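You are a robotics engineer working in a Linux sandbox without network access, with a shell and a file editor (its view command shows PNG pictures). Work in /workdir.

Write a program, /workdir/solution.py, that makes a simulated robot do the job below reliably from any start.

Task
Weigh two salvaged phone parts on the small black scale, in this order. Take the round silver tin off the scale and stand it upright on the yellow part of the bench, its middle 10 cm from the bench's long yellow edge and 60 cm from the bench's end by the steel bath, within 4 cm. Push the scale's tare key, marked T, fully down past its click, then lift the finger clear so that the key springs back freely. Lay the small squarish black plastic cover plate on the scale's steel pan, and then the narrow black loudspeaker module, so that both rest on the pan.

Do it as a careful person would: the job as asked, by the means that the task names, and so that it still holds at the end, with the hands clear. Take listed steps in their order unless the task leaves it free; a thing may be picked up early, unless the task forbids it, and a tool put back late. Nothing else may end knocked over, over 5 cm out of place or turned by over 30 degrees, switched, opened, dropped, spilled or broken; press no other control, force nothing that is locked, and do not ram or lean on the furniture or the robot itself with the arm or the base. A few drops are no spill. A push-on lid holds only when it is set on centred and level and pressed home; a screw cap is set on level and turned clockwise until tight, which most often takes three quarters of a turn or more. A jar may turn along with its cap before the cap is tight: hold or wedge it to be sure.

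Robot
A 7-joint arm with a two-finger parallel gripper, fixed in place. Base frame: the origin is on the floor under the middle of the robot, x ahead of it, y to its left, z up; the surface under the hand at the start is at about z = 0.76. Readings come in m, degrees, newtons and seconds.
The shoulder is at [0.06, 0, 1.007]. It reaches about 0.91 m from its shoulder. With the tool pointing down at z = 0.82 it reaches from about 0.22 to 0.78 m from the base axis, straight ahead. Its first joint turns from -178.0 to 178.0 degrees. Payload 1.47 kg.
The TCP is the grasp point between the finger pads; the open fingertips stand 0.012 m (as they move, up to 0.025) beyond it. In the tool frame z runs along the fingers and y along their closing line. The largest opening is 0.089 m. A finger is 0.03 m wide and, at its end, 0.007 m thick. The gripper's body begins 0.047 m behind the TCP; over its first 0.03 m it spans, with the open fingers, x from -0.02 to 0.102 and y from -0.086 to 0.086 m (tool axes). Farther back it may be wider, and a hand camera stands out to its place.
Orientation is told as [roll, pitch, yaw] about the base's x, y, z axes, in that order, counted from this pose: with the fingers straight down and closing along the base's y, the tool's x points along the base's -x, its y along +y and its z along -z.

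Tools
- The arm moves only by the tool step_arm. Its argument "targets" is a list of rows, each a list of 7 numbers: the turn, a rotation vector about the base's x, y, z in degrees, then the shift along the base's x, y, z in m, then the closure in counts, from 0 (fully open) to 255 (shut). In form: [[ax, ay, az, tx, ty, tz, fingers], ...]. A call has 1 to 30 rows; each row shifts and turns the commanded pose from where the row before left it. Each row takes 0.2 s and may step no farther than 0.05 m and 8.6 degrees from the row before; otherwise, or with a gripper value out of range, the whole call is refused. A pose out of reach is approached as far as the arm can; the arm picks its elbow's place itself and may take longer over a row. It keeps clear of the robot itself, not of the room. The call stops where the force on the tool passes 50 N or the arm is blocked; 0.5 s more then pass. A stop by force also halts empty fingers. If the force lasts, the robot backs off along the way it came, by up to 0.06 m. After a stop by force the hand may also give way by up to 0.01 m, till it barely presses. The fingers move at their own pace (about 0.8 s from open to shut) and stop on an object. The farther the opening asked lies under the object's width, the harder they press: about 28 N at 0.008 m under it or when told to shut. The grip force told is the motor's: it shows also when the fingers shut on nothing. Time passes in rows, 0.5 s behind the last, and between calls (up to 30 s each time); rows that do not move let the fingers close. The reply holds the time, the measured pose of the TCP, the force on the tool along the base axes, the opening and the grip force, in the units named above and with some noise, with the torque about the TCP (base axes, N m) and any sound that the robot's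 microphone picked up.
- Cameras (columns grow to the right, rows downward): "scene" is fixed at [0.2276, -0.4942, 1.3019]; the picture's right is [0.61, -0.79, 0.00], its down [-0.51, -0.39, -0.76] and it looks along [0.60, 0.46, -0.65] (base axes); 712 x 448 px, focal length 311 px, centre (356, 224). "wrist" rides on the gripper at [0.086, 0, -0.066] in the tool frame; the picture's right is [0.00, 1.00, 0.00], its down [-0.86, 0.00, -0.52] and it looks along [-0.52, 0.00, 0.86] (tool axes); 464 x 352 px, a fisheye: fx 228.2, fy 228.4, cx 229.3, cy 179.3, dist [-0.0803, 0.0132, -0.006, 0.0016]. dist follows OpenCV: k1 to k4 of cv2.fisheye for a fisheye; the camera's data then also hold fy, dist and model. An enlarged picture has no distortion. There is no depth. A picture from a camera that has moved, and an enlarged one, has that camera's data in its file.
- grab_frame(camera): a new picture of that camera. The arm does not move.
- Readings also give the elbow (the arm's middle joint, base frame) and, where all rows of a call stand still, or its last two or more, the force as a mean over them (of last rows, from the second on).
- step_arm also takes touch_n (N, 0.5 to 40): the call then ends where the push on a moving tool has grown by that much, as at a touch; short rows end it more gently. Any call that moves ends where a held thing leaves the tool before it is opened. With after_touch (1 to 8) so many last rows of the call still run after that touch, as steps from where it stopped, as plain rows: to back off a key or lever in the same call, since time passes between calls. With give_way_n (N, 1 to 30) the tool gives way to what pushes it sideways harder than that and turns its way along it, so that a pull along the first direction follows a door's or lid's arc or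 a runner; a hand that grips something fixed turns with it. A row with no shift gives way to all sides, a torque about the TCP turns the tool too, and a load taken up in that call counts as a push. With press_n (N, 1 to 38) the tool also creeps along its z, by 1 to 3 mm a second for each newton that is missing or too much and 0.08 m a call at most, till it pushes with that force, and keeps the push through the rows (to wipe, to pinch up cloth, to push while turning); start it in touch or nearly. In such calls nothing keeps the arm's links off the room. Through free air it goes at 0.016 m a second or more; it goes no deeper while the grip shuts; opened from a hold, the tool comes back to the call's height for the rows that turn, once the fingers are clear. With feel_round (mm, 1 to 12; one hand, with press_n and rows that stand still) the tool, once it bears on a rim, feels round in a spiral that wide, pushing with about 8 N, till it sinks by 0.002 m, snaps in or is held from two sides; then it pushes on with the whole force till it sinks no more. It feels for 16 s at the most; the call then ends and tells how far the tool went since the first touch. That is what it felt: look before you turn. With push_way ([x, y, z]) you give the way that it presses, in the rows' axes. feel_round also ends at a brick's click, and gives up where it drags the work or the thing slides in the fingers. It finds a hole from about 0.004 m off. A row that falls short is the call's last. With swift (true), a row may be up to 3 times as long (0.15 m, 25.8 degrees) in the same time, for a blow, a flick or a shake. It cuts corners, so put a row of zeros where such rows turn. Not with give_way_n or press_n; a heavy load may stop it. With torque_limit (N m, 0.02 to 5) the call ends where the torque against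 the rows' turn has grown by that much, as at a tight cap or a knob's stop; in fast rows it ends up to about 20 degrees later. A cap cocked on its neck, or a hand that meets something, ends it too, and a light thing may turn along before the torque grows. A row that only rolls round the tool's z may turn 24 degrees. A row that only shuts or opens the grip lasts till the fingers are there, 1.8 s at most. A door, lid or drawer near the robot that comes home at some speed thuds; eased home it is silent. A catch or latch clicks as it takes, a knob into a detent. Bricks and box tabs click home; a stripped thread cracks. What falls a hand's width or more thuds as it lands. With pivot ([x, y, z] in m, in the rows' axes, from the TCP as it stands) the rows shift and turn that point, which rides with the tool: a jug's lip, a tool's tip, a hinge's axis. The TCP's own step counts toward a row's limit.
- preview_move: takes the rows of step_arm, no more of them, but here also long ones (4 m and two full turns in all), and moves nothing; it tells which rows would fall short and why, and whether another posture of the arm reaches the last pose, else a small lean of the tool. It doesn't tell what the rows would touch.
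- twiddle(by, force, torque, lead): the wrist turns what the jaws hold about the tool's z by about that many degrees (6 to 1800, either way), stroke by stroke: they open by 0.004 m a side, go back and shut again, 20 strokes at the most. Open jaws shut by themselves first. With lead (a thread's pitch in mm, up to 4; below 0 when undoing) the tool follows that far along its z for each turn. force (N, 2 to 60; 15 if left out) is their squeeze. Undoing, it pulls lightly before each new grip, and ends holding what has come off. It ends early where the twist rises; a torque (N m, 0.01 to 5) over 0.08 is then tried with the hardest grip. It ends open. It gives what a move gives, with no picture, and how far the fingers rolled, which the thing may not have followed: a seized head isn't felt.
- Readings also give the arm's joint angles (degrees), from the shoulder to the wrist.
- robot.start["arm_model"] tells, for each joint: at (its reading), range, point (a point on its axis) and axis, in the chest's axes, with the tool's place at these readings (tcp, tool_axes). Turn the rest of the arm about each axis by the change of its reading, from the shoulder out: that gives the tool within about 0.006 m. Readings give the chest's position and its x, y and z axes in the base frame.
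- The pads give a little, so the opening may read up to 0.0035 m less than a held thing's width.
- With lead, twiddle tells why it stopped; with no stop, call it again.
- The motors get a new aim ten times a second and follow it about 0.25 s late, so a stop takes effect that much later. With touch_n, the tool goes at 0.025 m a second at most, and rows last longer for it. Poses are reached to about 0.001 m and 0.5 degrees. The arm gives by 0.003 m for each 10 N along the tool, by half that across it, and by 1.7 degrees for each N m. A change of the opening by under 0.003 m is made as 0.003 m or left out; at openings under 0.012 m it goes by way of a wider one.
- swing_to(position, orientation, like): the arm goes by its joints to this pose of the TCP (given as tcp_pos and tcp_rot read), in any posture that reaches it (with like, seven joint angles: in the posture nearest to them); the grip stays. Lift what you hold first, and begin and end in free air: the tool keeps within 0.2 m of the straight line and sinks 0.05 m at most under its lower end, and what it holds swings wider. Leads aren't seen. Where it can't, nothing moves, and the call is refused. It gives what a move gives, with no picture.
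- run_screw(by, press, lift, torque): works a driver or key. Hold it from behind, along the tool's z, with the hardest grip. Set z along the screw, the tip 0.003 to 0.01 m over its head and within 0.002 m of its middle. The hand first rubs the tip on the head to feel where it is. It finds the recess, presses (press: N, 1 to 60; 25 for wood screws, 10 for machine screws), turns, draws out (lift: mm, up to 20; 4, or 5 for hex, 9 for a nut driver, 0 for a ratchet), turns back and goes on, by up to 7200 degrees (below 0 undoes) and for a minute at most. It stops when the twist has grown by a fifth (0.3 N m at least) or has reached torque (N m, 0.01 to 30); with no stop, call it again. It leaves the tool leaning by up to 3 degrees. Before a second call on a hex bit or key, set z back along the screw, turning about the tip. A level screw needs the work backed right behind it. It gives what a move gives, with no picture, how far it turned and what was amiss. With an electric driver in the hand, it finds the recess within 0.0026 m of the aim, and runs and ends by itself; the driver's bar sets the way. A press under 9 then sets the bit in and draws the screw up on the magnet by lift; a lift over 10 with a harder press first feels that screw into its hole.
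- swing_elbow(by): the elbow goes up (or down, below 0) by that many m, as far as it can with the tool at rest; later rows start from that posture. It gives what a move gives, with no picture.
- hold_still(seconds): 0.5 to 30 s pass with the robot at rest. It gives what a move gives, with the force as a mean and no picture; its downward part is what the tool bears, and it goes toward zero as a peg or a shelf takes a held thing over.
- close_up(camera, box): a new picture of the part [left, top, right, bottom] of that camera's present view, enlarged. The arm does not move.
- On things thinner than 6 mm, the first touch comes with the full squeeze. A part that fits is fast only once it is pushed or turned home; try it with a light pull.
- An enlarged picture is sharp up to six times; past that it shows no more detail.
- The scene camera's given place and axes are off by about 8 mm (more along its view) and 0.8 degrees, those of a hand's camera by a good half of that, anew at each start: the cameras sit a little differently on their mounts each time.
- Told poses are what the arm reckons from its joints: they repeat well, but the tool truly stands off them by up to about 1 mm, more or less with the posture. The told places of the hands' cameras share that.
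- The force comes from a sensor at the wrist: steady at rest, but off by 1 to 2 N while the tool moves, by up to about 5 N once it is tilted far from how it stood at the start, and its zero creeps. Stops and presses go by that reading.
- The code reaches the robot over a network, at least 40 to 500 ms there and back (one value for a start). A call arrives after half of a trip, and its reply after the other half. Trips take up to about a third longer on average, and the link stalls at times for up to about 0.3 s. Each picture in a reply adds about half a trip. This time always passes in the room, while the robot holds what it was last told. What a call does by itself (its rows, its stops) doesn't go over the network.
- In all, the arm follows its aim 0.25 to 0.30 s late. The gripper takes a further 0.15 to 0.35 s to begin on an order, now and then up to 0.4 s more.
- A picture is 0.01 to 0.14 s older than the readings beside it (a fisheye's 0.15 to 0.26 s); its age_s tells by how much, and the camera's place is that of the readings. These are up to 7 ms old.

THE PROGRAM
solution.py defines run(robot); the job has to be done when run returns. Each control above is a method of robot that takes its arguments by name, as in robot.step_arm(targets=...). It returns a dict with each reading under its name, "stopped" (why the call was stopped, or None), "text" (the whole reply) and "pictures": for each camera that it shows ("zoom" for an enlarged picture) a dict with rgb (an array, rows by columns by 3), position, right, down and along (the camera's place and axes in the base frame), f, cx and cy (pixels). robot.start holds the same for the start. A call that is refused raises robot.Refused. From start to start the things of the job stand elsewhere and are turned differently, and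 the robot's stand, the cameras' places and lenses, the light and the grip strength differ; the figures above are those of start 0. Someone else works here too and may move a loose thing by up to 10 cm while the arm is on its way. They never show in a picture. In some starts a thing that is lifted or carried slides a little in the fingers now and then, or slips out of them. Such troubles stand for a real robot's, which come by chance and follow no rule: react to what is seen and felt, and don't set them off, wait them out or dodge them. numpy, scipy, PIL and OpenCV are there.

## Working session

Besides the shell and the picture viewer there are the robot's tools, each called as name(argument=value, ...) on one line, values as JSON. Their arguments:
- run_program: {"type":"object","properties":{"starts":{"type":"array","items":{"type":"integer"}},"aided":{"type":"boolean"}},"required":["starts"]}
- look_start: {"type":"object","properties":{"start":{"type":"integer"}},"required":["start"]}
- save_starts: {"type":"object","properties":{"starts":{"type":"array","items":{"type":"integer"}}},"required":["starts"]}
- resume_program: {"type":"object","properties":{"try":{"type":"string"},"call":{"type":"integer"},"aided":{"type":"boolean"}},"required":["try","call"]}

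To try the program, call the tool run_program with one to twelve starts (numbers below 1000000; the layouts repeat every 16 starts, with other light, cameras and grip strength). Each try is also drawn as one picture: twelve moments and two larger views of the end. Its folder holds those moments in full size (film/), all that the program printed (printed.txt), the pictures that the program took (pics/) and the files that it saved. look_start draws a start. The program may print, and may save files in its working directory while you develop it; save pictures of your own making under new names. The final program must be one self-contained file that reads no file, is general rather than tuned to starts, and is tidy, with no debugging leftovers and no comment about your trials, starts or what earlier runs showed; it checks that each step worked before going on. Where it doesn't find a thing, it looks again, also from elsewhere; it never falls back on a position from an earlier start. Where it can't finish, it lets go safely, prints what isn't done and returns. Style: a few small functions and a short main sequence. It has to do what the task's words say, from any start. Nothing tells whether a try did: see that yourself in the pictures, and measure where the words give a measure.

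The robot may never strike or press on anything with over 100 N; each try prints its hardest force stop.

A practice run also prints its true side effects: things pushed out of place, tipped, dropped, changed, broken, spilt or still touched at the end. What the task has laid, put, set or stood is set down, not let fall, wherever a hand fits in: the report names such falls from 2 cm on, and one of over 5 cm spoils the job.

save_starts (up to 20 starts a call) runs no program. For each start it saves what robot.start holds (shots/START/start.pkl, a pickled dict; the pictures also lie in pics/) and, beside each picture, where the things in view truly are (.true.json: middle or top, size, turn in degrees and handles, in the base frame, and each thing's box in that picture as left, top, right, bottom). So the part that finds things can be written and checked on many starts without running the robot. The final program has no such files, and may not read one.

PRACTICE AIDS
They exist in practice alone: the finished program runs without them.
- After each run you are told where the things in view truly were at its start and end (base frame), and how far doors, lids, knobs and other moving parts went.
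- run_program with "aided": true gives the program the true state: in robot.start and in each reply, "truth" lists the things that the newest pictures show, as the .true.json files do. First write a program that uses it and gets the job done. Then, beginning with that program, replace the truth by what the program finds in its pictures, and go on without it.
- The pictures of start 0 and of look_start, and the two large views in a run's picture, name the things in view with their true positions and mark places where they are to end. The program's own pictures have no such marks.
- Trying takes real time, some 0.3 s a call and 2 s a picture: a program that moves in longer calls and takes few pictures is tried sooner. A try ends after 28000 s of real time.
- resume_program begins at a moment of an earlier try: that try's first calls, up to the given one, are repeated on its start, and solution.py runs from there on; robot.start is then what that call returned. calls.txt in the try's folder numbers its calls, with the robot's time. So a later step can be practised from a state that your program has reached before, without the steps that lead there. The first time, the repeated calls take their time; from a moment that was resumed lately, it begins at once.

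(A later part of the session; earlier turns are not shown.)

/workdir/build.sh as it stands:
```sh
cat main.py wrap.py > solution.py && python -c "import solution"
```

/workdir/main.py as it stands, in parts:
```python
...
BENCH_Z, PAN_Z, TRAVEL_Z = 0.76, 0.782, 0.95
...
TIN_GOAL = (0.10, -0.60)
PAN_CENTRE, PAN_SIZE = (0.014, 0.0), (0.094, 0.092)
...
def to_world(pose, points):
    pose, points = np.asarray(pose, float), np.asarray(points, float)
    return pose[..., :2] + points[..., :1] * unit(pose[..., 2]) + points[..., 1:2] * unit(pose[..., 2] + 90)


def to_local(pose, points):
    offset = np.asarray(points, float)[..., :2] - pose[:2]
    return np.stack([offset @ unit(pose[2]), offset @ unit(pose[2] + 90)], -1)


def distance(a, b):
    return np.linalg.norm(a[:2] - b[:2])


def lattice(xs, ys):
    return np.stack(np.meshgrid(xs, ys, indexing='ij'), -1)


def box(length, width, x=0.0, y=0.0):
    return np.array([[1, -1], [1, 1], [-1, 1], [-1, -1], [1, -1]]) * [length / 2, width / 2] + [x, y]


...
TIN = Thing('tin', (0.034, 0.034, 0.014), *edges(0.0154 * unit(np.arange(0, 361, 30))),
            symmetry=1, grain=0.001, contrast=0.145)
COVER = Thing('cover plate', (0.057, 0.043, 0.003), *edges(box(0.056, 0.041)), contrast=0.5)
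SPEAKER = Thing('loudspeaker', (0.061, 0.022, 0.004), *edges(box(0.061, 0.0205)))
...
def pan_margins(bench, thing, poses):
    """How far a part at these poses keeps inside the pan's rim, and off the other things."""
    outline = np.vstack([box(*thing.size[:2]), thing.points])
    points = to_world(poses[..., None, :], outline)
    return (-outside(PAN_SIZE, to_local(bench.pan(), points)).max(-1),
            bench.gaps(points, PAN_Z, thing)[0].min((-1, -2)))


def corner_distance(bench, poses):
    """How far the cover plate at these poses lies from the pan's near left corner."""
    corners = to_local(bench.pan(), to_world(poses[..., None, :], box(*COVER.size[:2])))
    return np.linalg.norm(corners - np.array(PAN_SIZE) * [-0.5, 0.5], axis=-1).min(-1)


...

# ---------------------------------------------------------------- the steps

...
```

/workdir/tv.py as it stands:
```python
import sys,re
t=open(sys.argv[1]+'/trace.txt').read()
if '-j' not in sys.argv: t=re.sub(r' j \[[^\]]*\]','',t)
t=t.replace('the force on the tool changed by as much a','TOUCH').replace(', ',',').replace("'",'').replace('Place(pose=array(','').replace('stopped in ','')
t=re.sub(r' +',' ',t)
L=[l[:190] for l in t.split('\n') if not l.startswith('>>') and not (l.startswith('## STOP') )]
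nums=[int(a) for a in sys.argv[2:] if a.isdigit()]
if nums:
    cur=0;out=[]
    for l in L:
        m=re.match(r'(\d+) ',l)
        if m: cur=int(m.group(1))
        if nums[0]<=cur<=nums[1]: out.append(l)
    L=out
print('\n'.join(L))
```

run_program(starts=[27,28,29,31,43,44,45,47], aided=true)

```text
start 27: the program ran to its end; ended at 193 s after 111 calls; force stops 0; side effects: none; picture: runs/011_start27/film.png
truly, at the start (base frame, m): solder paste tin middle [0.484, 0.48, 0.789], turned 90.0 degrees; yellow bench top top [0.51, -0.3, 0.76], turned 90.0 degrees; tare key middle [0.421, 0.448, 0.781], slid to -0.0 (shut 0.0, open 0.002); main board cover middle [0.638, 0.007, 0.761], turned 128.0 degrees; scale pan top [0.484, 0.48, 0.782], turned 90.0 degrees; loudspeaker module middle [0.599, 0.195, 0.762], turned -13.0 degrees; red phone middle [0.57, 0.33, 0.764], turned 94.0 degrees; parts scale middle [0.47, 0.48, 0.771], turned -90.0 degrees
truly, at the end (base frame, m): solder paste tin middle [0.471, 0.258, 0.767], turned 90.0 degrees; yellow bench top top [0.51, -0.3, 0.76], turned 90.0 degrees; tare key middle [0.421, 0.448, 0.781], slid to -0.0 (shut 0.0, open 0.002); main board cover middle [0.476, 0.502, 0.783], turned 166.0 degrees; scale pan top [0.484, 0.48, 0.782], turned 90.0 degrees; loudspeaker module middle [0.48, 0.453, 0.784], turned 94.0 degrees; red phone middle [0.57, 0.33, 0.764], turned 94.0 degrees; parts scale middle [0.47, 0.48, 0.771], turned -90.0 degrees; bath start key middle [0.421, 0.658, 0.792], slid to -0.0 (shut 0.0, open 0.002)
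truly, parts that move: tare key slides from 0 (shut) to 2 (open) mm: -0 at the start, -0 to 1.5 on the way, -0 at the end; bath start key slides from 0 (shut) to 2 (open) mm: -0 at the start, -0 to -0 on the way, -0 at the end; tweezer leaf turns from 0 (shut) to 4 (open) degrees: -0 at the start, -0 to -0 on the way, -0 at the end
Done.
survey scale at [  99. -371.] 0.1   | pick tin 1 w34 l0 s0  | pick cov 1 w43 l0 s0  | pick lou 1 w22 l0 s0  t 192.5

start 28: the program ran to its end; ended at 173 s after 110 calls; force stops 0; side effects: none; picture: runs/011_start28/film.png
truly, at the start (base frame, m): solder paste tin middle [0.038, 0.717, 0.789], turned 135.0 degrees; yellow bench top top [0.608, 0.184, 0.76], turned 135.0 degrees; tare key middle [0.016, 0.65, 0.781], slid to -0.0 (shut 0.0, open 0.002); main board cover middle [0.42, 0.304, 0.761], turned 64.0 degrees; scale pan top [0.038, 0.717, 0.782], turned 135.0 degrees; loudspeaker module middle [0.242, 0.564, 0.762], turned 27.0 degrees
truly, at the end (base frame, m): solder paste tin middle [0.187, 0.549, 0.767], turned 135.0 degrees; yellow bench top top [0.608, 0.184, 0.76], turned 135.0 degrees; tare key middle [0.016, 0.65, 0.781], slid to -0.0 (shut 0.0, open 0.002); main board cover middle [0.016, 0.725, 0.783], turned -146.0 degrees; scale pan top [0.038, 0.717, 0.782], turned 135.0 degrees; loudspeaker module middle [0.053, 0.694, 0.784], turned 140.0 degrees; red phone middle [0.205, 0.672, 0.764], turned 139.0 degrees; parts scale middle [0.028, 0.707, 0.771], turned -45.0 degrees; heat pad plug middle [0.327, 0.836, 0.845], turned 135.0 degrees; battery charger plug middle [0.228, 0.935, 0.845], turned 135.0 degrees; heat pad cord middle [0.389, 0.887, 0.771]; bath start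 key middle [-0.132, 0.798, 0.792], slid to -0.0 (shut 0.0, open 0.002)
truly, parts that move: tare key slides from 0 (shut) to 2 (open) mm: -0 at the start, -0 to 1.5 on the way, -0 at the end; bath start key slides from 0 (shut) to 2 (open) mm: -0 at the start, -0 to -0 on the way, -0 at the end
Done.
survey scale at [ 100. -371.] 0.5   | pick tin 1 w34 l6 s0  | pick cov 1 w43 l9 s0  | pick lou 1 w22 l0 s0  t 173.0

start 29: the program ran to its end; ended at 248 s after 140 calls; force stops 0; side effects: none; picture: runs/011_start29/film.png
truly, at the start (base frame, m): solder paste tin middle [0.484, 0.48, 0.789], turned 90.0 degrees; yellow bench top top [0.51, -0.3, 0.76], turned 90.0 degrees; tare key middle [0.421, 0.448, 0.781], slid to -0.0 (shut 0.0, open 0.002); main board cover middle [0.512, 0.061, 0.761], turned 54.0 degrees; scale pan top [0.484, 0.48, 0.782], turned 90.0 degrees; loudspeaker module middle [0.465, 0.184, 0.762], turned -7.0 degrees; parts scale middle [0.47, 0.48, 0.771], turned -90.0 degrees; red phone middle [0.57, 0.33, 0.764], turned 94.0 degrees; bath start key middle [0.421, 0.658, 0.792], slid to -0.0 (shut 0.0, open 0.002)
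truly, at the end (base frame, m): solder paste tin middle [0.471, 0.255, 0.767], turned 90.0 degrees; yellow bench top top [0.51, -0.3, 0.76], turned 90.0 degrees; tare key middle [0.421, 0.451, 0.781], slid to -0.0 (shut 0.0, open 0.002); main board cover middle [0.471, 0.501, 0.783], turned 167.0 degrees; scale pan top [0.485, 0.483, 0.782], turned 90.0 degrees; loudspeaker module middle [0.473, 0.452, 0.784], turned 94.0 degrees; red phone middle [0.57, 0.33, 0.764], turned 94.0 degrees; parts scale middle [0.471, 0.483, 0.771], turned -90.0 degrees; heat pad cord middle [0.852, 0.353, 0.771]; bath start key middle [0.421, 0.658, 0.792], slid to -0.0 (shut 0.0, open 0.002)
truly, parts that move: tare key slides from 0 (shut) to 2 (open) mm: -0 at the start, -0 to 1.5 on the way, -0 at the end; bath start key slides from 0 (shut) to 2 (open) mm: -0 at the start, -0 to -0 on the way, -0 at the end
Done.
survey scale at [  94. -374.] 0.1   | pick tin 1 w34 l0 s0  | pick cov 0 w43 l0 s0  | pick cov 1 w43 l0 s0  | pick cov 1 w43 l0 s0  | pick lou 1 w22 l0 s0  t 247.2

start 31: the program ran to its end; ended at 210 s after 110 calls; force stops 0; side effects: none; picture: runs/011_start31/film.png
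truly, at the start (base frame, m): solder paste tin middle [0.484, 0.48, 0.789], turned 90.0 degrees; yellow bench top top [0.51, -0.3, 0.76], turned 90.0 degrees; tare key middle [0.421, 0.448, 0.781], slid to -0.0 (shut 0.0, open 0.002); main board cover middle [0.536, 0.108, 0.761], turned 113.0 degrees; scale pan top [0.484, 0.48, 0.782], turned 90.0 degrees; loudspeaker module middle [0.424, 0.375, 0.762], turned -107.0 degrees; red phone middle [0.57, 0.33, 0.764], turned 94.0 degrees; parts scale middle [0.47, 0.48, 0.771], turned -90.0 degrees
truly, at the end (base frame, m): solder paste tin middle [0.47, 0.256, 0.767], turned 90.0 degrees; yellow bench top top [0.51, -0.3, 0.76], turned 90.0 degrees; tare key middle [0.421, 0.448, 0.781], slid to -0.0 (shut 0.0, open 0.002); main board cover middle [0.472, 0.502, 0.783], turned 170.0 degrees; scale pan top [0.484, 0.48, 0.782], turned 90.0 degrees; loudspeaker module middle [0.476, 0.453, 0.784], turned -85.0 degrees; red phone middle [0.57, 0.33, 0.764], turned 94.0 degrees; parts scale middle [0.47, 0.48, 0.771], turned -90.0 degrees; bath start key middle [0.421, 0.658, 0.792], slid to -0.0 (shut 0.0, open 0.002)
truly, parts that move: tare key slides from 0 (shut) to 2 (open) mm: -0 at the start, -0 to 1.5 on the way, -0 at the end; bath start key slides from 0 (shut) to 2 (open) mm: -0 at the start, -0 to -0 on the way, -0 at the end
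Done.
survey scale at [  99. -372.] 0.5   | pick tin 1 w34 l0 s0  | pick cov 1 w43 l0 s0  | pick lou 1 w22 l0 s0  t 209.1

start 43: the program ran to its end; ended at 181 s after 109 calls; force stops 0; side effects: none; picture: runs/011_start43/film.png
truly, at the start (base frame, m): solder paste tin middle [0.484, 0.48, 0.789], turned 90.0 degrees; yellow bench top top [0.51, -0.3, 0.76], turned 90.0 degrees; main board cover middle [0.638, 0.007, 0.761], turned 128.0 degrees; scale pan top [0.484, 0.48, 0.782], turned 90.0 degrees; loudspeaker module middle [0.599, 0.195, 0.762], turned -13.0 degrees; parts scale middle [0.47, 0.48, 0.771], turned -90.0 degrees
truly, at the end (base frame, m): solder paste tin middle [0.471, 0.255, 0.767], turned 91.0 degrees; yellow bench top top [0.51, -0.3, 0.76], turned 90.0 degrees; tare key middle [0.421, 0.448, 0.781], slid to -0.0 (shut 0.0, open 0.002); main board cover middle [0.478, 0.5, 0.783], turned 170.0 degrees; scale pan top [0.484, 0.48, 0.782], turned 90.0 degrees; loudspeaker module middle [0.478, 0.45, 0.784], turned 96.0 degrees; red phone middle [0.57, 0.33, 0.764], turned 94.0 degrees; parts scale middle [0.47, 0.48, 0.771], turned -90.0 degrees; heat pad cord middle [0.852, 0.353, 0.771]; bath start key middle [0.421, 0.658, 0.792], slid to -0.0 (shut 0.0, open 0.002)
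truly, parts that move: tare key slides from 0 (shut) to 2 (open) mm: -0 at the start, -0 to 1.5 on the way, -0 at the end; bath start key slides from 0 (shut) to 2 (open) mm: -0 at the start, -0 to -0 on the way, -0 at the end; tweezer leaf turns from 0 (shut) to 4 (open) degrees: -0 at the start, -0 to -0 on the way, -0 at the end
Done.
survey scale at [ 101. -374.] -1.5   | pick tin 1 w34 l0 s0  | pick cov 1 w43 l0 s0  | pick lou 1 w22 l0 s0  t 181.2

start 44: the program ran to its end; ended at 229 s after 108 calls; force stops 0; side effects: none; picture: runs/011_start44/film.png
truly, at the start (base frame, m): solder paste tin middle [0.038, 0.717, 0.789], turned 135.0 degrees; yellow bench top top [0.608, 0.184, 0.76], turned 135.0 degrees; tare key middle [0.016, 0.65, 0.781], slid to -0.0 (shut 0.0, open 0.002); main board cover middle [0.42, 0.304, 0.761], turned 64.0 degrees; scale pan top [0.038, 0.717, 0.782], turned 135.0 degrees; loudspeaker module middle [0.242, 0.564, 0.762], turned 27.0 degrees; parts scale middle [0.028, 0.707, 0.771], turned -45.0 degrees; red phone middle [0.205, 0.672, 0.764], turned 139.0 degrees; bath start key middle [-0.132, 0.798, 0.792], slid to -0.0 (shut 0.0, open 0.002)
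truly, at the end (base frame, m): solder paste tin middle [0.189, 0.548, 0.767], turned 136.0 degrees; yellow bench top top [0.608, 0.184, 0.76], turned 135.0 degrees; tare key middle [0.016, 0.65, 0.781], slid to -0.0 (shut 0.0, open 0.002); main board cover middle [0.015, 0.724, 0.783], turned -146.0 degrees; scale pan top [0.038, 0.717, 0.782], turned 135.0 degrees; loudspeaker module middle [0.053, 0.694, 0.784], turned 139.0 degrees; red phone middle [0.205, 0.672, 0.764], turned 139.0 degrees; parts scale middle [0.028, 0.707, 0.771], turned -45.0 degrees; heat pad plug middle [0.327, 0.836, 0.845], turned 135.0 degrees; battery charger plug middle [0.228, 0.935, 0.845], turned 135.0 degrees; heat pad cord middle [0.389, 0.887, 0.771]; bath start key middle [-0.132, 0.798, 0.792], slid to -0.0 (shut 0.0, open 0.002)
truly, parts that move: tare key slides from 0 (shut) to 2 (open) mm: -0 at the start, -0 to 1.5 on the way, -0 at the end; bath start key slides from 0 (shut) to 2 (open) mm: -0 at the start, -0 to -0 on the way, -0 at the end
Done.
survey scale at [  99. -374.] 0.5   | pick tin 1 w34 l6 s0  | pick cov 1 w43 l9 s0  | pick lou 1 w22 l0 s0  t 227.7

start 45: the program ran to its end; ended at 177 s after 107 calls; force stops 0; side effects: none; picture: runs/011_start45/film.png
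truly, at the start (base frame, m): solder paste tin middle [0.484, 0.48, 0.789], turned 90.0 degrees; yellow bench top top [0.51, -0.3, 0.76], turned 90.0 degrees; tare key middle [0.421, 0.448, 0.781], slid to -0.0 (shut 0.0, open 0.002); main board cover middle [0.512, 0.061, 0.761], turned 54.0 degrees; scale pan top [0.484, 0.48, 0.782], turned 90.0 degrees; loudspeaker module middle [0.465, 0.184, 0.762], turned -7.0 degrees; parts scale middle [0.47, 0.48, 0.771], turned -90.0 degrees; bath start key middle [0.421, 0.658, 0.792], slid to -0.0 (shut 0.0, open 0.002); red phone middle [0.57, 0.33, 0.764], turned 94.0 degrees; ultrasonic bath middle [0.48, 0.71, 0.818], turned -90.0 degrees
truly, at the end (base frame, m): solder paste tin middle [0.471, 0.257, 0.767], turned 90.0 degrees; yellow bench top top [0.51, -0.3, 0.76], turned 90.0 degrees; tare key middle [0.421, 0.448, 0.781], slid to -0.0 (shut 0.0, open 0.002); main board cover middle [0.473, 0.501, 0.783], turned 170.0 degrees; scale pan top [0.484, 0.48, 0.782], turned 90.0 degrees; loudspeaker module middle [0.479, 0.453, 0.784], turned 94.0 degrees; red phone middle [0.57, 0.33, 0.764], turned 94.0 degrees; parts scale middle [0.47, 0.48, 0.771], turned -90.0 degrees; heat pad cord middle [0.852, 0.353, 0.771]; bath start key middle [0.421, 0.658, 0.792], slid to -0.0 (shut 0.0, open 0.002)
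truly, parts that move: tare key slides from 0 (shut) to 2 (open) mm: -0 at the start, -0 to 1.5 on the way, -0 at the end; bath start key slides from 0 (shut) to 2 (open) mm: -0 at the start, -0 to -0 on the way, -0 at the end
Done.
survey scale at [  97. -379.] 0.1   | pick tin 1 w34 l0 s0  | pick cov 1 w43 l0 s0  | pick lou 1 w22 l0 s0  t 176.3

start 47: the program ran to its end; ended at 186 s after 107 calls; force stops 0; side effects: none; picture: runs/011_start47/film.png
truly, at the start (base frame, m): solder paste tin middle [0.484, 0.48, 0.789], turned 90.0 degrees; yellow bench top top [0.51, -0.3, 0.76], turned 90.0 degrees; tare key middle [0.421, 0.448, 0.781], slid to -0.0 (shut 0.0, open 0.002); main board cover middle [0.536, 0.108, 0.761], turned 113.0 degrees; scale pan top [0.484, 0.48, 0.782], turned 90.0 degrees; loudspeaker module middle [0.424, 0.375, 0.762], turned -107.0 degrees; red phone middle [0.57, 0.33, 0.764], turned 94.0 degrees; parts scale middle [0.47, 0.48, 0.771], turned -90.0 degrees
truly, at the end (base frame, m): solder paste tin middle [0.471, 0.257, 0.767], turned 90.0 degrees; yellow bench top top [0.51, -0.3, 0.76], turned 90.0 degrees; tare key middle [0.421, 0.448, 0.781], slid to -0.0 (shut 0.0, open 0.002); main board cover middle [0.472, 0.502, 0.783], turned 169.0 degrees; scale pan top [0.484, 0.48, 0.782], turned 90.0 degrees; loudspeaker module middle [0.477, 0.453, 0.784], turned -86.0 degrees; red phone middle [0.57, 0.33, 0.764], turned 94.0 degrees; parts scale middle [0.47, 0.48, 0.771], turned -90.0 degrees; bath start key middle [0.421, 0.658, 0.792], slid to -0.0 (shut 0.0, open 0.002)
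truly, parts that move: tare key slides from 0 (shut) to 2 (open) mm: -0 at the start, -0 to 1.5 on the way, -0 at the end; bath start key slides from 0 (shut) to 2 (open) mm: -0 at the start, -0 to -0 on the way, -0 at the end
Done.
survey scale at [  97. -381.] 0.7   | pick tin 1 w34 l0 s0  | pick cov 1 w43 l0 s0  | pick lou 1 w22 l0 s0  t 185.9
```

```bash
cd /workdir && python tv.py runs/011_start29 58 116
```

```text
58 hold_ 0 97.2 [0.4174,0.4468,0.8052] [0.1,-0.1,-0.1] F [0.0,0.0,2.0] o 0.0 22.0 
59 step_ 2 98.5 [0.4174,0.4468,0.8051] [0.1,-0.1,-0.1] F [-0.9,-1.2,4.2] o 0.0 22.0 
60 hold_ 0 99.8 [0.4174,0.4469,0.8051] [0.1,-0.1,-0.1] F [-1.1,-1.1,4.2] o 0.0 22.3 
61 step_ 2 101.0 [0.4174,0.4469,0.8051] [0.1,-0.1,-0.1] F [-1.8,-1.8,6.3] o 0.0 22.1 
62 hold_ 0 102.3 [0.4175,0.447,0.8051] [0.1,-0.1,-0.1] F [-1.6,-1.5,5.7] o 0.0 21.7 
63 step_ 4 104.0 [0.4167,0.4461,0.8422] [0.1,-0.1,-0.1] F [-0.3,0.0,-0.2] o 0.0 16.2 
64 step_ 5 105.8 [0.4173,0.4465,0.9508] [0.0,0.0,-0.1] F [-0.3,-0.2,0.1] o 0.0 16.8 
tare cpu0.1
65 step_ 15 109.5 [0.5113,0.0611,0.9486] [0.0,0.1,-4.3] F [0.0,-0.1,0.1] o 0.0889 0.1 
66 LOOK
 see cover plate 0.15 True [0.9,b0.97] [ 0.5116, 0.0614,65.8699]),level=0.76) err [-0.4 0.4] 0.4 z [0.76,0.763] tilt 0
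is_home cover plate False (np.float64(-0.40582745554886257),np.float64(0.19373146903920588)) cpu0.0
plan cover plate Grip(turn=180,slide=0.0,lean=0,width=0.043,spare=0.012) spot [-0.014 0.02 ] 180 cpu0.2
67 step_ 17 114.5 [0.5111,0.0617,0.9505] [-0.2,-0.2,-113.9] F [-0.5,0.1,0.0] o 0.0889 0.1 
68 step_ 8 116.8 [0.5123,0.0617,0.8212] [-0.1,0.2,-113.9] F [-0.3,-0.2,0.0] o 0.0728 0.1 
69 LOOK
 see cover plate 0.015 False [0.05] 
## pick cov 0 w43 l0 s0 
70 step_ 4 118.9 [0.5115,0.0614,0.8612] [0.0,0.3,-113.9] F [-0.2,-0.3,-0.2] o 0.0728 0.1 
71 step_ 4 120.5 [0.5113,0.0612,0.9504] [-0.1,0.2,-113.9] F [-0.2,-0.3,-0.2] o 0.0728 0.0 
72 step_ 17 124.7 [0.5117,0.0612,0.9503] [0.3,0.2,-4.6] F [-0.3,-0.1,-0.1] o 0.0889 0.0 
73 LOOK
 see cover plate 0.15 True [0.89,b1.00] [ 0.4399, 0.0026,61.0939]),level=0.76) err [-1.1 -0.4] -0.4 z [0.76,0.763] tilt 0
74 step_ 5 127.0 [0.4404,0.0035,0.9495] [0.0,-0.3,-11.4] F [-0.4,0.1,0.1] o 0.0889 0.1 
75 LOOK
 see cover plate 0.15 True [0.88,b0.97] [ 0.44 , 0.0027,61.5204]),level=0.76) err [-1. -0.3] 0.0 z [0.76,0.763] tilt 0
is_home cover plate False (np.float64(-0.46497986806097463),np.float64(0.28654685729730783)) cpu0.0
plan cover plate Grip(turn=180,slide=0.0,lean=0,width=0.043,spare=0.012) spot [-0.014 0.02 ] 180 cpu0.2
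76 step_ 17 132.0 [0.4402,0.0026,0.9503] [-0.1,-0.1,-118.5] F [-0.2,-0.3,0.0] o 0.0889 0.0 
77 step_ 8 134.4 [0.4403,0.0032,0.8207] [-0.1,-0.1,-118.4] F [-0.2,0.3,-0.1] o 0.0728 0.0 
78 LOOK
 see cover plate 0.015 True [0.94,b1.00] [ 0.4394, 0.003 ,60.6875]),level=0.76) err [-1.6 -0. ] -0.8 z [0.76,0.763] tilt 0
79 step_ 1 136.4 [0.4402,0.0032,0.821] [0.1,0.4,-118.4] F [-0.3,0.0,0.0] o 0.0549 0.0 
80 step_ 3 137.8 [0.4389,0.0034,0.8072] [-0.1,-0.1,-119.4] F [-0.2,-0.1,0.0] o 0.0549 0.0 
81 step_ 8 {touch_n: 3} 140.3 [0.44,0.0022,0.7875] [-0.1,-0.1,-119.4] F [-0.1,-0.1,0.0] o 0.0549 0.0 
82 step_ 11 {touch_n: 2} 142.7 [0.4403,0.0026,0.7815] [-0.1,-0.1,-119.4] F [-0.4,0.1,0.5] o 0.0549 0.0 row 8: TOUCH 
83 step_ 1 143.7 [0.4405,0.0025,0.7827] [-0.1,-0.1,-119.4] F [-0.5,0.2,0.1] o 0.0549 0.1 
84 step_ 1 145.1 [0.4405,0.0025,0.7838] [-0.1,-0.1,-119.4] F [-0.5,-0.1,2.3] o 0.0423 23.8 
## pick cov 1 w43 l0 s0 
route 
[[ 69. 66. 63. 59. 56. 53. 50. 48. 47. 46. 44. 43. 44. 50. 56. 62. 69. 75. 79. 83. 86. 90. 93. 97.]
 [-851. -830. -808. -787. -765. -744. -722. -701. -679. -658. -637. -615. -594. -573. -552. -531. -510. -489. -468. -447. -426. -405. -384. -363.]
 [ 795. 795. 795. 795. 795. 795. 795. 795. 795. 795. 795. 803. 803. 803. 795. 795. 795. 795. 810. 812. 812. 812. 812. 810.]] cpu0.2
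85 step_ 1 146.3 [0.4396,0.0023,0.7877] [-0.1,-0.1,-119.4] F [-0.3,0.0,-0.2] o 0.0423 23.8 
86 step_ 30 153.1 [0.423,0.2885,0.8025] [0.0,-0.1,-39.9] F [-0.1,-0.4,-0.1] o 0.0423 23.7 
87 step_ 24 158.8 [0.4686,0.4984,0.81] [0.0,0.0,0.0] F [-0.3,0.0,-0.3] o 0.0416 21.0 
88 step_ 2 {touch_n: 3} 160.0 [0.4706,0.4983,0.8114] [0.0,0.0,-0.1] F [-0.5,0.2,-0.1] o 0.0416 20.8 
89 step_ 30 {touch_n: 2} 162.2 [0.4706,0.4986,0.8064] [0.1,0.0,-0.1] F [0.0,0.0,0.5] o 0.0416 19.8 row 7: TOUCH 
90 step_ 1 163.3 [0.4706,0.4986,0.8064] [0.1,0.0,0.0] F [-0.3,0.2,-0.1] o 0.0416 20.8 
91 step_ 1 165.0 [0.4706,0.4986,0.8064] [0.1,0.0,0.0] F [-0.4,0.0,-0.2] o 0.0493 0.1 
set_down cpu0.2
92 step_ 4 166.6 [0.4701,0.4984,0.847] [0.1,0.0,-0.1] F [-0.2,-0.3,-0.2] o 0.0493 0.1 
93 step_ 5 168.4 [0.4699,0.4983,0.95] [0.1,0.0,-0.1] F [-0.1,0.0,0.0] o 0.0493 0.0 
94 step_ 2 169.6 [0.4713,0.4983,0.9497] [0.1,0.0,-0.1] F [-0.1,0.2,-0.1] o 0.0889 0.0 
95 LOOK
 see scale 0.15 True [0.66,b1.00] [ 0.4698, 0.4789,-0.0666]),level=0.76) err [-0.2 -1.1] -0.1 z [0.76,0.782] tilt 0
 see cover plate 0.15 True [0.08,0.76,b1.00] [ 0.4778, 0.499 ,-1.1222]),level=0.782) err [-2.2 -1. ] -0.6 z [0.782,0.785] tilt 0
is_home cover plate False (np.float64(0.003824779933546421),np.float64(0.028555729212954687)) cpu0.0
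plan cover plate Grip(turn=0,slide=0.0,lean=0,width=0.043,spare=0.012) spot [-0.014 0.02 ] -0 cpu0.2
96 step_ 2 171.7 [0.4776,0.4988,0.95] [0.1,0.0,-1.1] F [-0.6,0.0,-0.2] o 0.0889 0.1 
97 step_ 7 173.8 [0.4774,0.499,0.8434] [-0.2,0.2,-1.0] F [-0.6,0.1,-0.2] o 0.0728 0.1 
98 LOOK
 see cover plate 0.015 True [0.93,b1.00] [ 0.4778, 0.4988,-1.4272]),level=0.782) err [-2.2 -1.2] -0.9 z [0.782,0.785] tilt 0
99 step_ 1 175.7 [0.4774,0.4991,0.8438] [-0.1,0.2,-1.0] F [-0.5,-0.1,-0.1] o 0.0549 0.1 
100 step_ 3 177.1 [0.4779,0.4987,0.829] [-0.2,0.2,-1.5] F [-0.3,0.0,-0.1] o 0.0549 0.1 
101 step_ 8 {touch_n: 3} 179.5 [0.4781,0.4985,0.8101] [0.2,-0.2,-1.5] F [-0.4,-0.3,0.3] o 0.0549 0.3 
102 step_ 11 {touch_n: 2} 182.2 [0.4782,0.4988,0.8036] [0.2,-0.2,-1.5] F [-0.5,-0.3,0.4] o 0.0549 0.3 row 10: TOUCH 
103 step_ 1 183.2 [0.4782,0.4988,0.8046] [0.2,-0.2,-1.5] F [-0.5,-0.1,-0.3] o 0.0549 0.0 
104 step_ 1 184.6 [0.4784,0.499,0.8056] [0.0,-0.5,-1.5] F [0.2,0.1,1.9] o 0.0423 23.5 
## pick cov 1 w43 l0 s0 
route 
[[ 106. 103. 100.]
 [-355. -355. -355.]
 [ 810. 810. 810.]] cpu0.0
105 step_ 1 185.7 [0.4778,0.4988,0.8092] [0.0,-0.4,-1.5] F [-0.3,-0.2,-0.3] o 0.0423 23.5 
106 step_ 2 186.9 [0.4698,0.4985,0.8104] [-0.1,-0.2,-0.3] F [-0.6,0.1,-0.1] o 0.0423 23.0 
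107 step_ 2 {touch_n: 3} 188.2 [0.4698,0.4998,0.812] [0.3,0.1,0.2] F [-0.2,-0.1,0.0] o 0.0423 23.2 
108 step_ 30 {touch_n: 2} 190.9 [0.4701,0.4997,0.8057] [0.3,0.1,0.2] F [-0.4,0.0,0.6] o 0.0423 23.0 row 10: TOUCH 
109 step_ 1 191.9 [0.47,0.4997,0.8057] [0.3,0.1,0.2] F [-0.2,-0.2,0.3] o 0.0423 23.2 
110 step_ 1 193.3 [0.47,0.4997,0.8056] [0.3,0.1,0.2] F [-0.3,0.0,-0.2] o 0.0493 0.1 
set_down cpu0.0
111 step_ 4 195.0 [0.4704,0.499,0.8464] [0.3,0.1,0.2] F [-0.6,-0.1,-0.2] o 0.0493 0.1 
112 step_ 5 196.9 [0.47,0.4994,0.9503] [0.1,0.2,0.2] F [-0.6,0.0,0.1] o 0.0493 0.1 
113 step_ 2 198.7 [0.4696,0.4997,0.9499] [-0.3,-0.1,-0.3] F [-0.9,0.0,0.1] o 0.0889 0.1 
114 LOOK
 see scale 0.15 True [0.66,b1.00] [ 0.4701, 0.4817,-0.2713]),level=0.76) err [-0.9 -1.3] -0.3 z [0.76,0.782] tilt 0
 see cover plate 0.15 True [0.08,0.71,b1.00] [ 0.4684, 0.4995,-1.774 ]),level=0.782) err [-2.6 -1.5] -0.3 z [0.782,0.785] tilt 0
is_home cover plate True (np.float64(0.0021780406673276437),np.float64(0.02139038617669085)) cpu0.0
115 step_ 12 202.5 [0.4629,0.183,0.9489] [0.1,0.2,-0.4] F [-0.5,-0.2,0.0] o 0.0889 0.0 
116 LOOK
 see loudspeaker 0.15 True [0.88,b0.97] [ 0.4636, 0.1832,76.6444]),level=0.76) err [-1.4 -0.8] -1.0 z [0.76,0.764] tilt 0
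is_home loudspeaker False (np.float64(-0.28472883089838724),np.float64(0.22157561728961675)) cpu0.0
plan loudspeaker Grip(turn=180,slide=0.0,lean=0,width=0.022,spare=0.012) spot [-0.012 -0.032] 180 cpu0.6
```

```bash
cd /workdir && python - <<'E'
s=open('main.py').read()
def rep(a,b):
    global s
    assert s.count(a)==1,(s.count(a),a)
    s=s.replace(a,b)
i=s.index('def corner_distance'); j=s.index('# ---------------------------------------------------------------- the steps')
s=s[:i]+'''def pan_poses(bench):
    pan = bench.pan()
    xy = to_world(pan, lattice(*[np.arange(-0.036, 0.037, 0.002)] * 2).reshape(-1, 2))
    return np.vstack([np.c_[xy, np.full(len(xy), pan[2] + turn)] for turn in (0, 90, 180, 270)])


def pan_spots(bench, thing):
    """Poses on the pan and their costs. The cover plate takes a corner, to leave room for the loudspeaker."""
    poses = pan_poses(bench)
    rim, room = pan_margins(bench, thing, poses)
    costs = 1000 * np.maximum(0.004 - rim, 0) + 1000 * np.maximum(0.005 - room, 0)
    if thing is COVER:
        corners = to_local(bench.pan(), to_world(poses[:, None], box(*COVER.size[:2])))
        costs += 300 * np.linalg.norm(corners - np.multiply(PAN_SIZE, (-0.5, 0.5)), axis=-1).min(-1)
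    else:
        costs -= 100 * np.minimum(rim, room)
    return poses[rim > 0], costs[rim > 0] - costs.min(), PAN_Z


def speaker_has_room(bench):
    if SPEAKER in bench.places and bench.places[SPEAKER].level == PAN_Z:
        return True
    return np.minimum(*pan_margins(bench, SPEAKER, pan_poses(bench))).max() > 0.007


def is_home(bench, thing):
    pose, level = bench.places[thing]
    if thing is TIN:
        return level == BENCH_Z and distance(pose, to_world(bench.frame, TIN_GOAL)) < 0.028
    rim, room = pan_margins(bench, thing, pose)
    return level == PAN_Z and rim > -0.002 and room > -0.001 and speaker_has_room(bench)


'''+s[j:]
open('main.py','w').write(s)
E
sh build.sh
```

```text
(no output)
```

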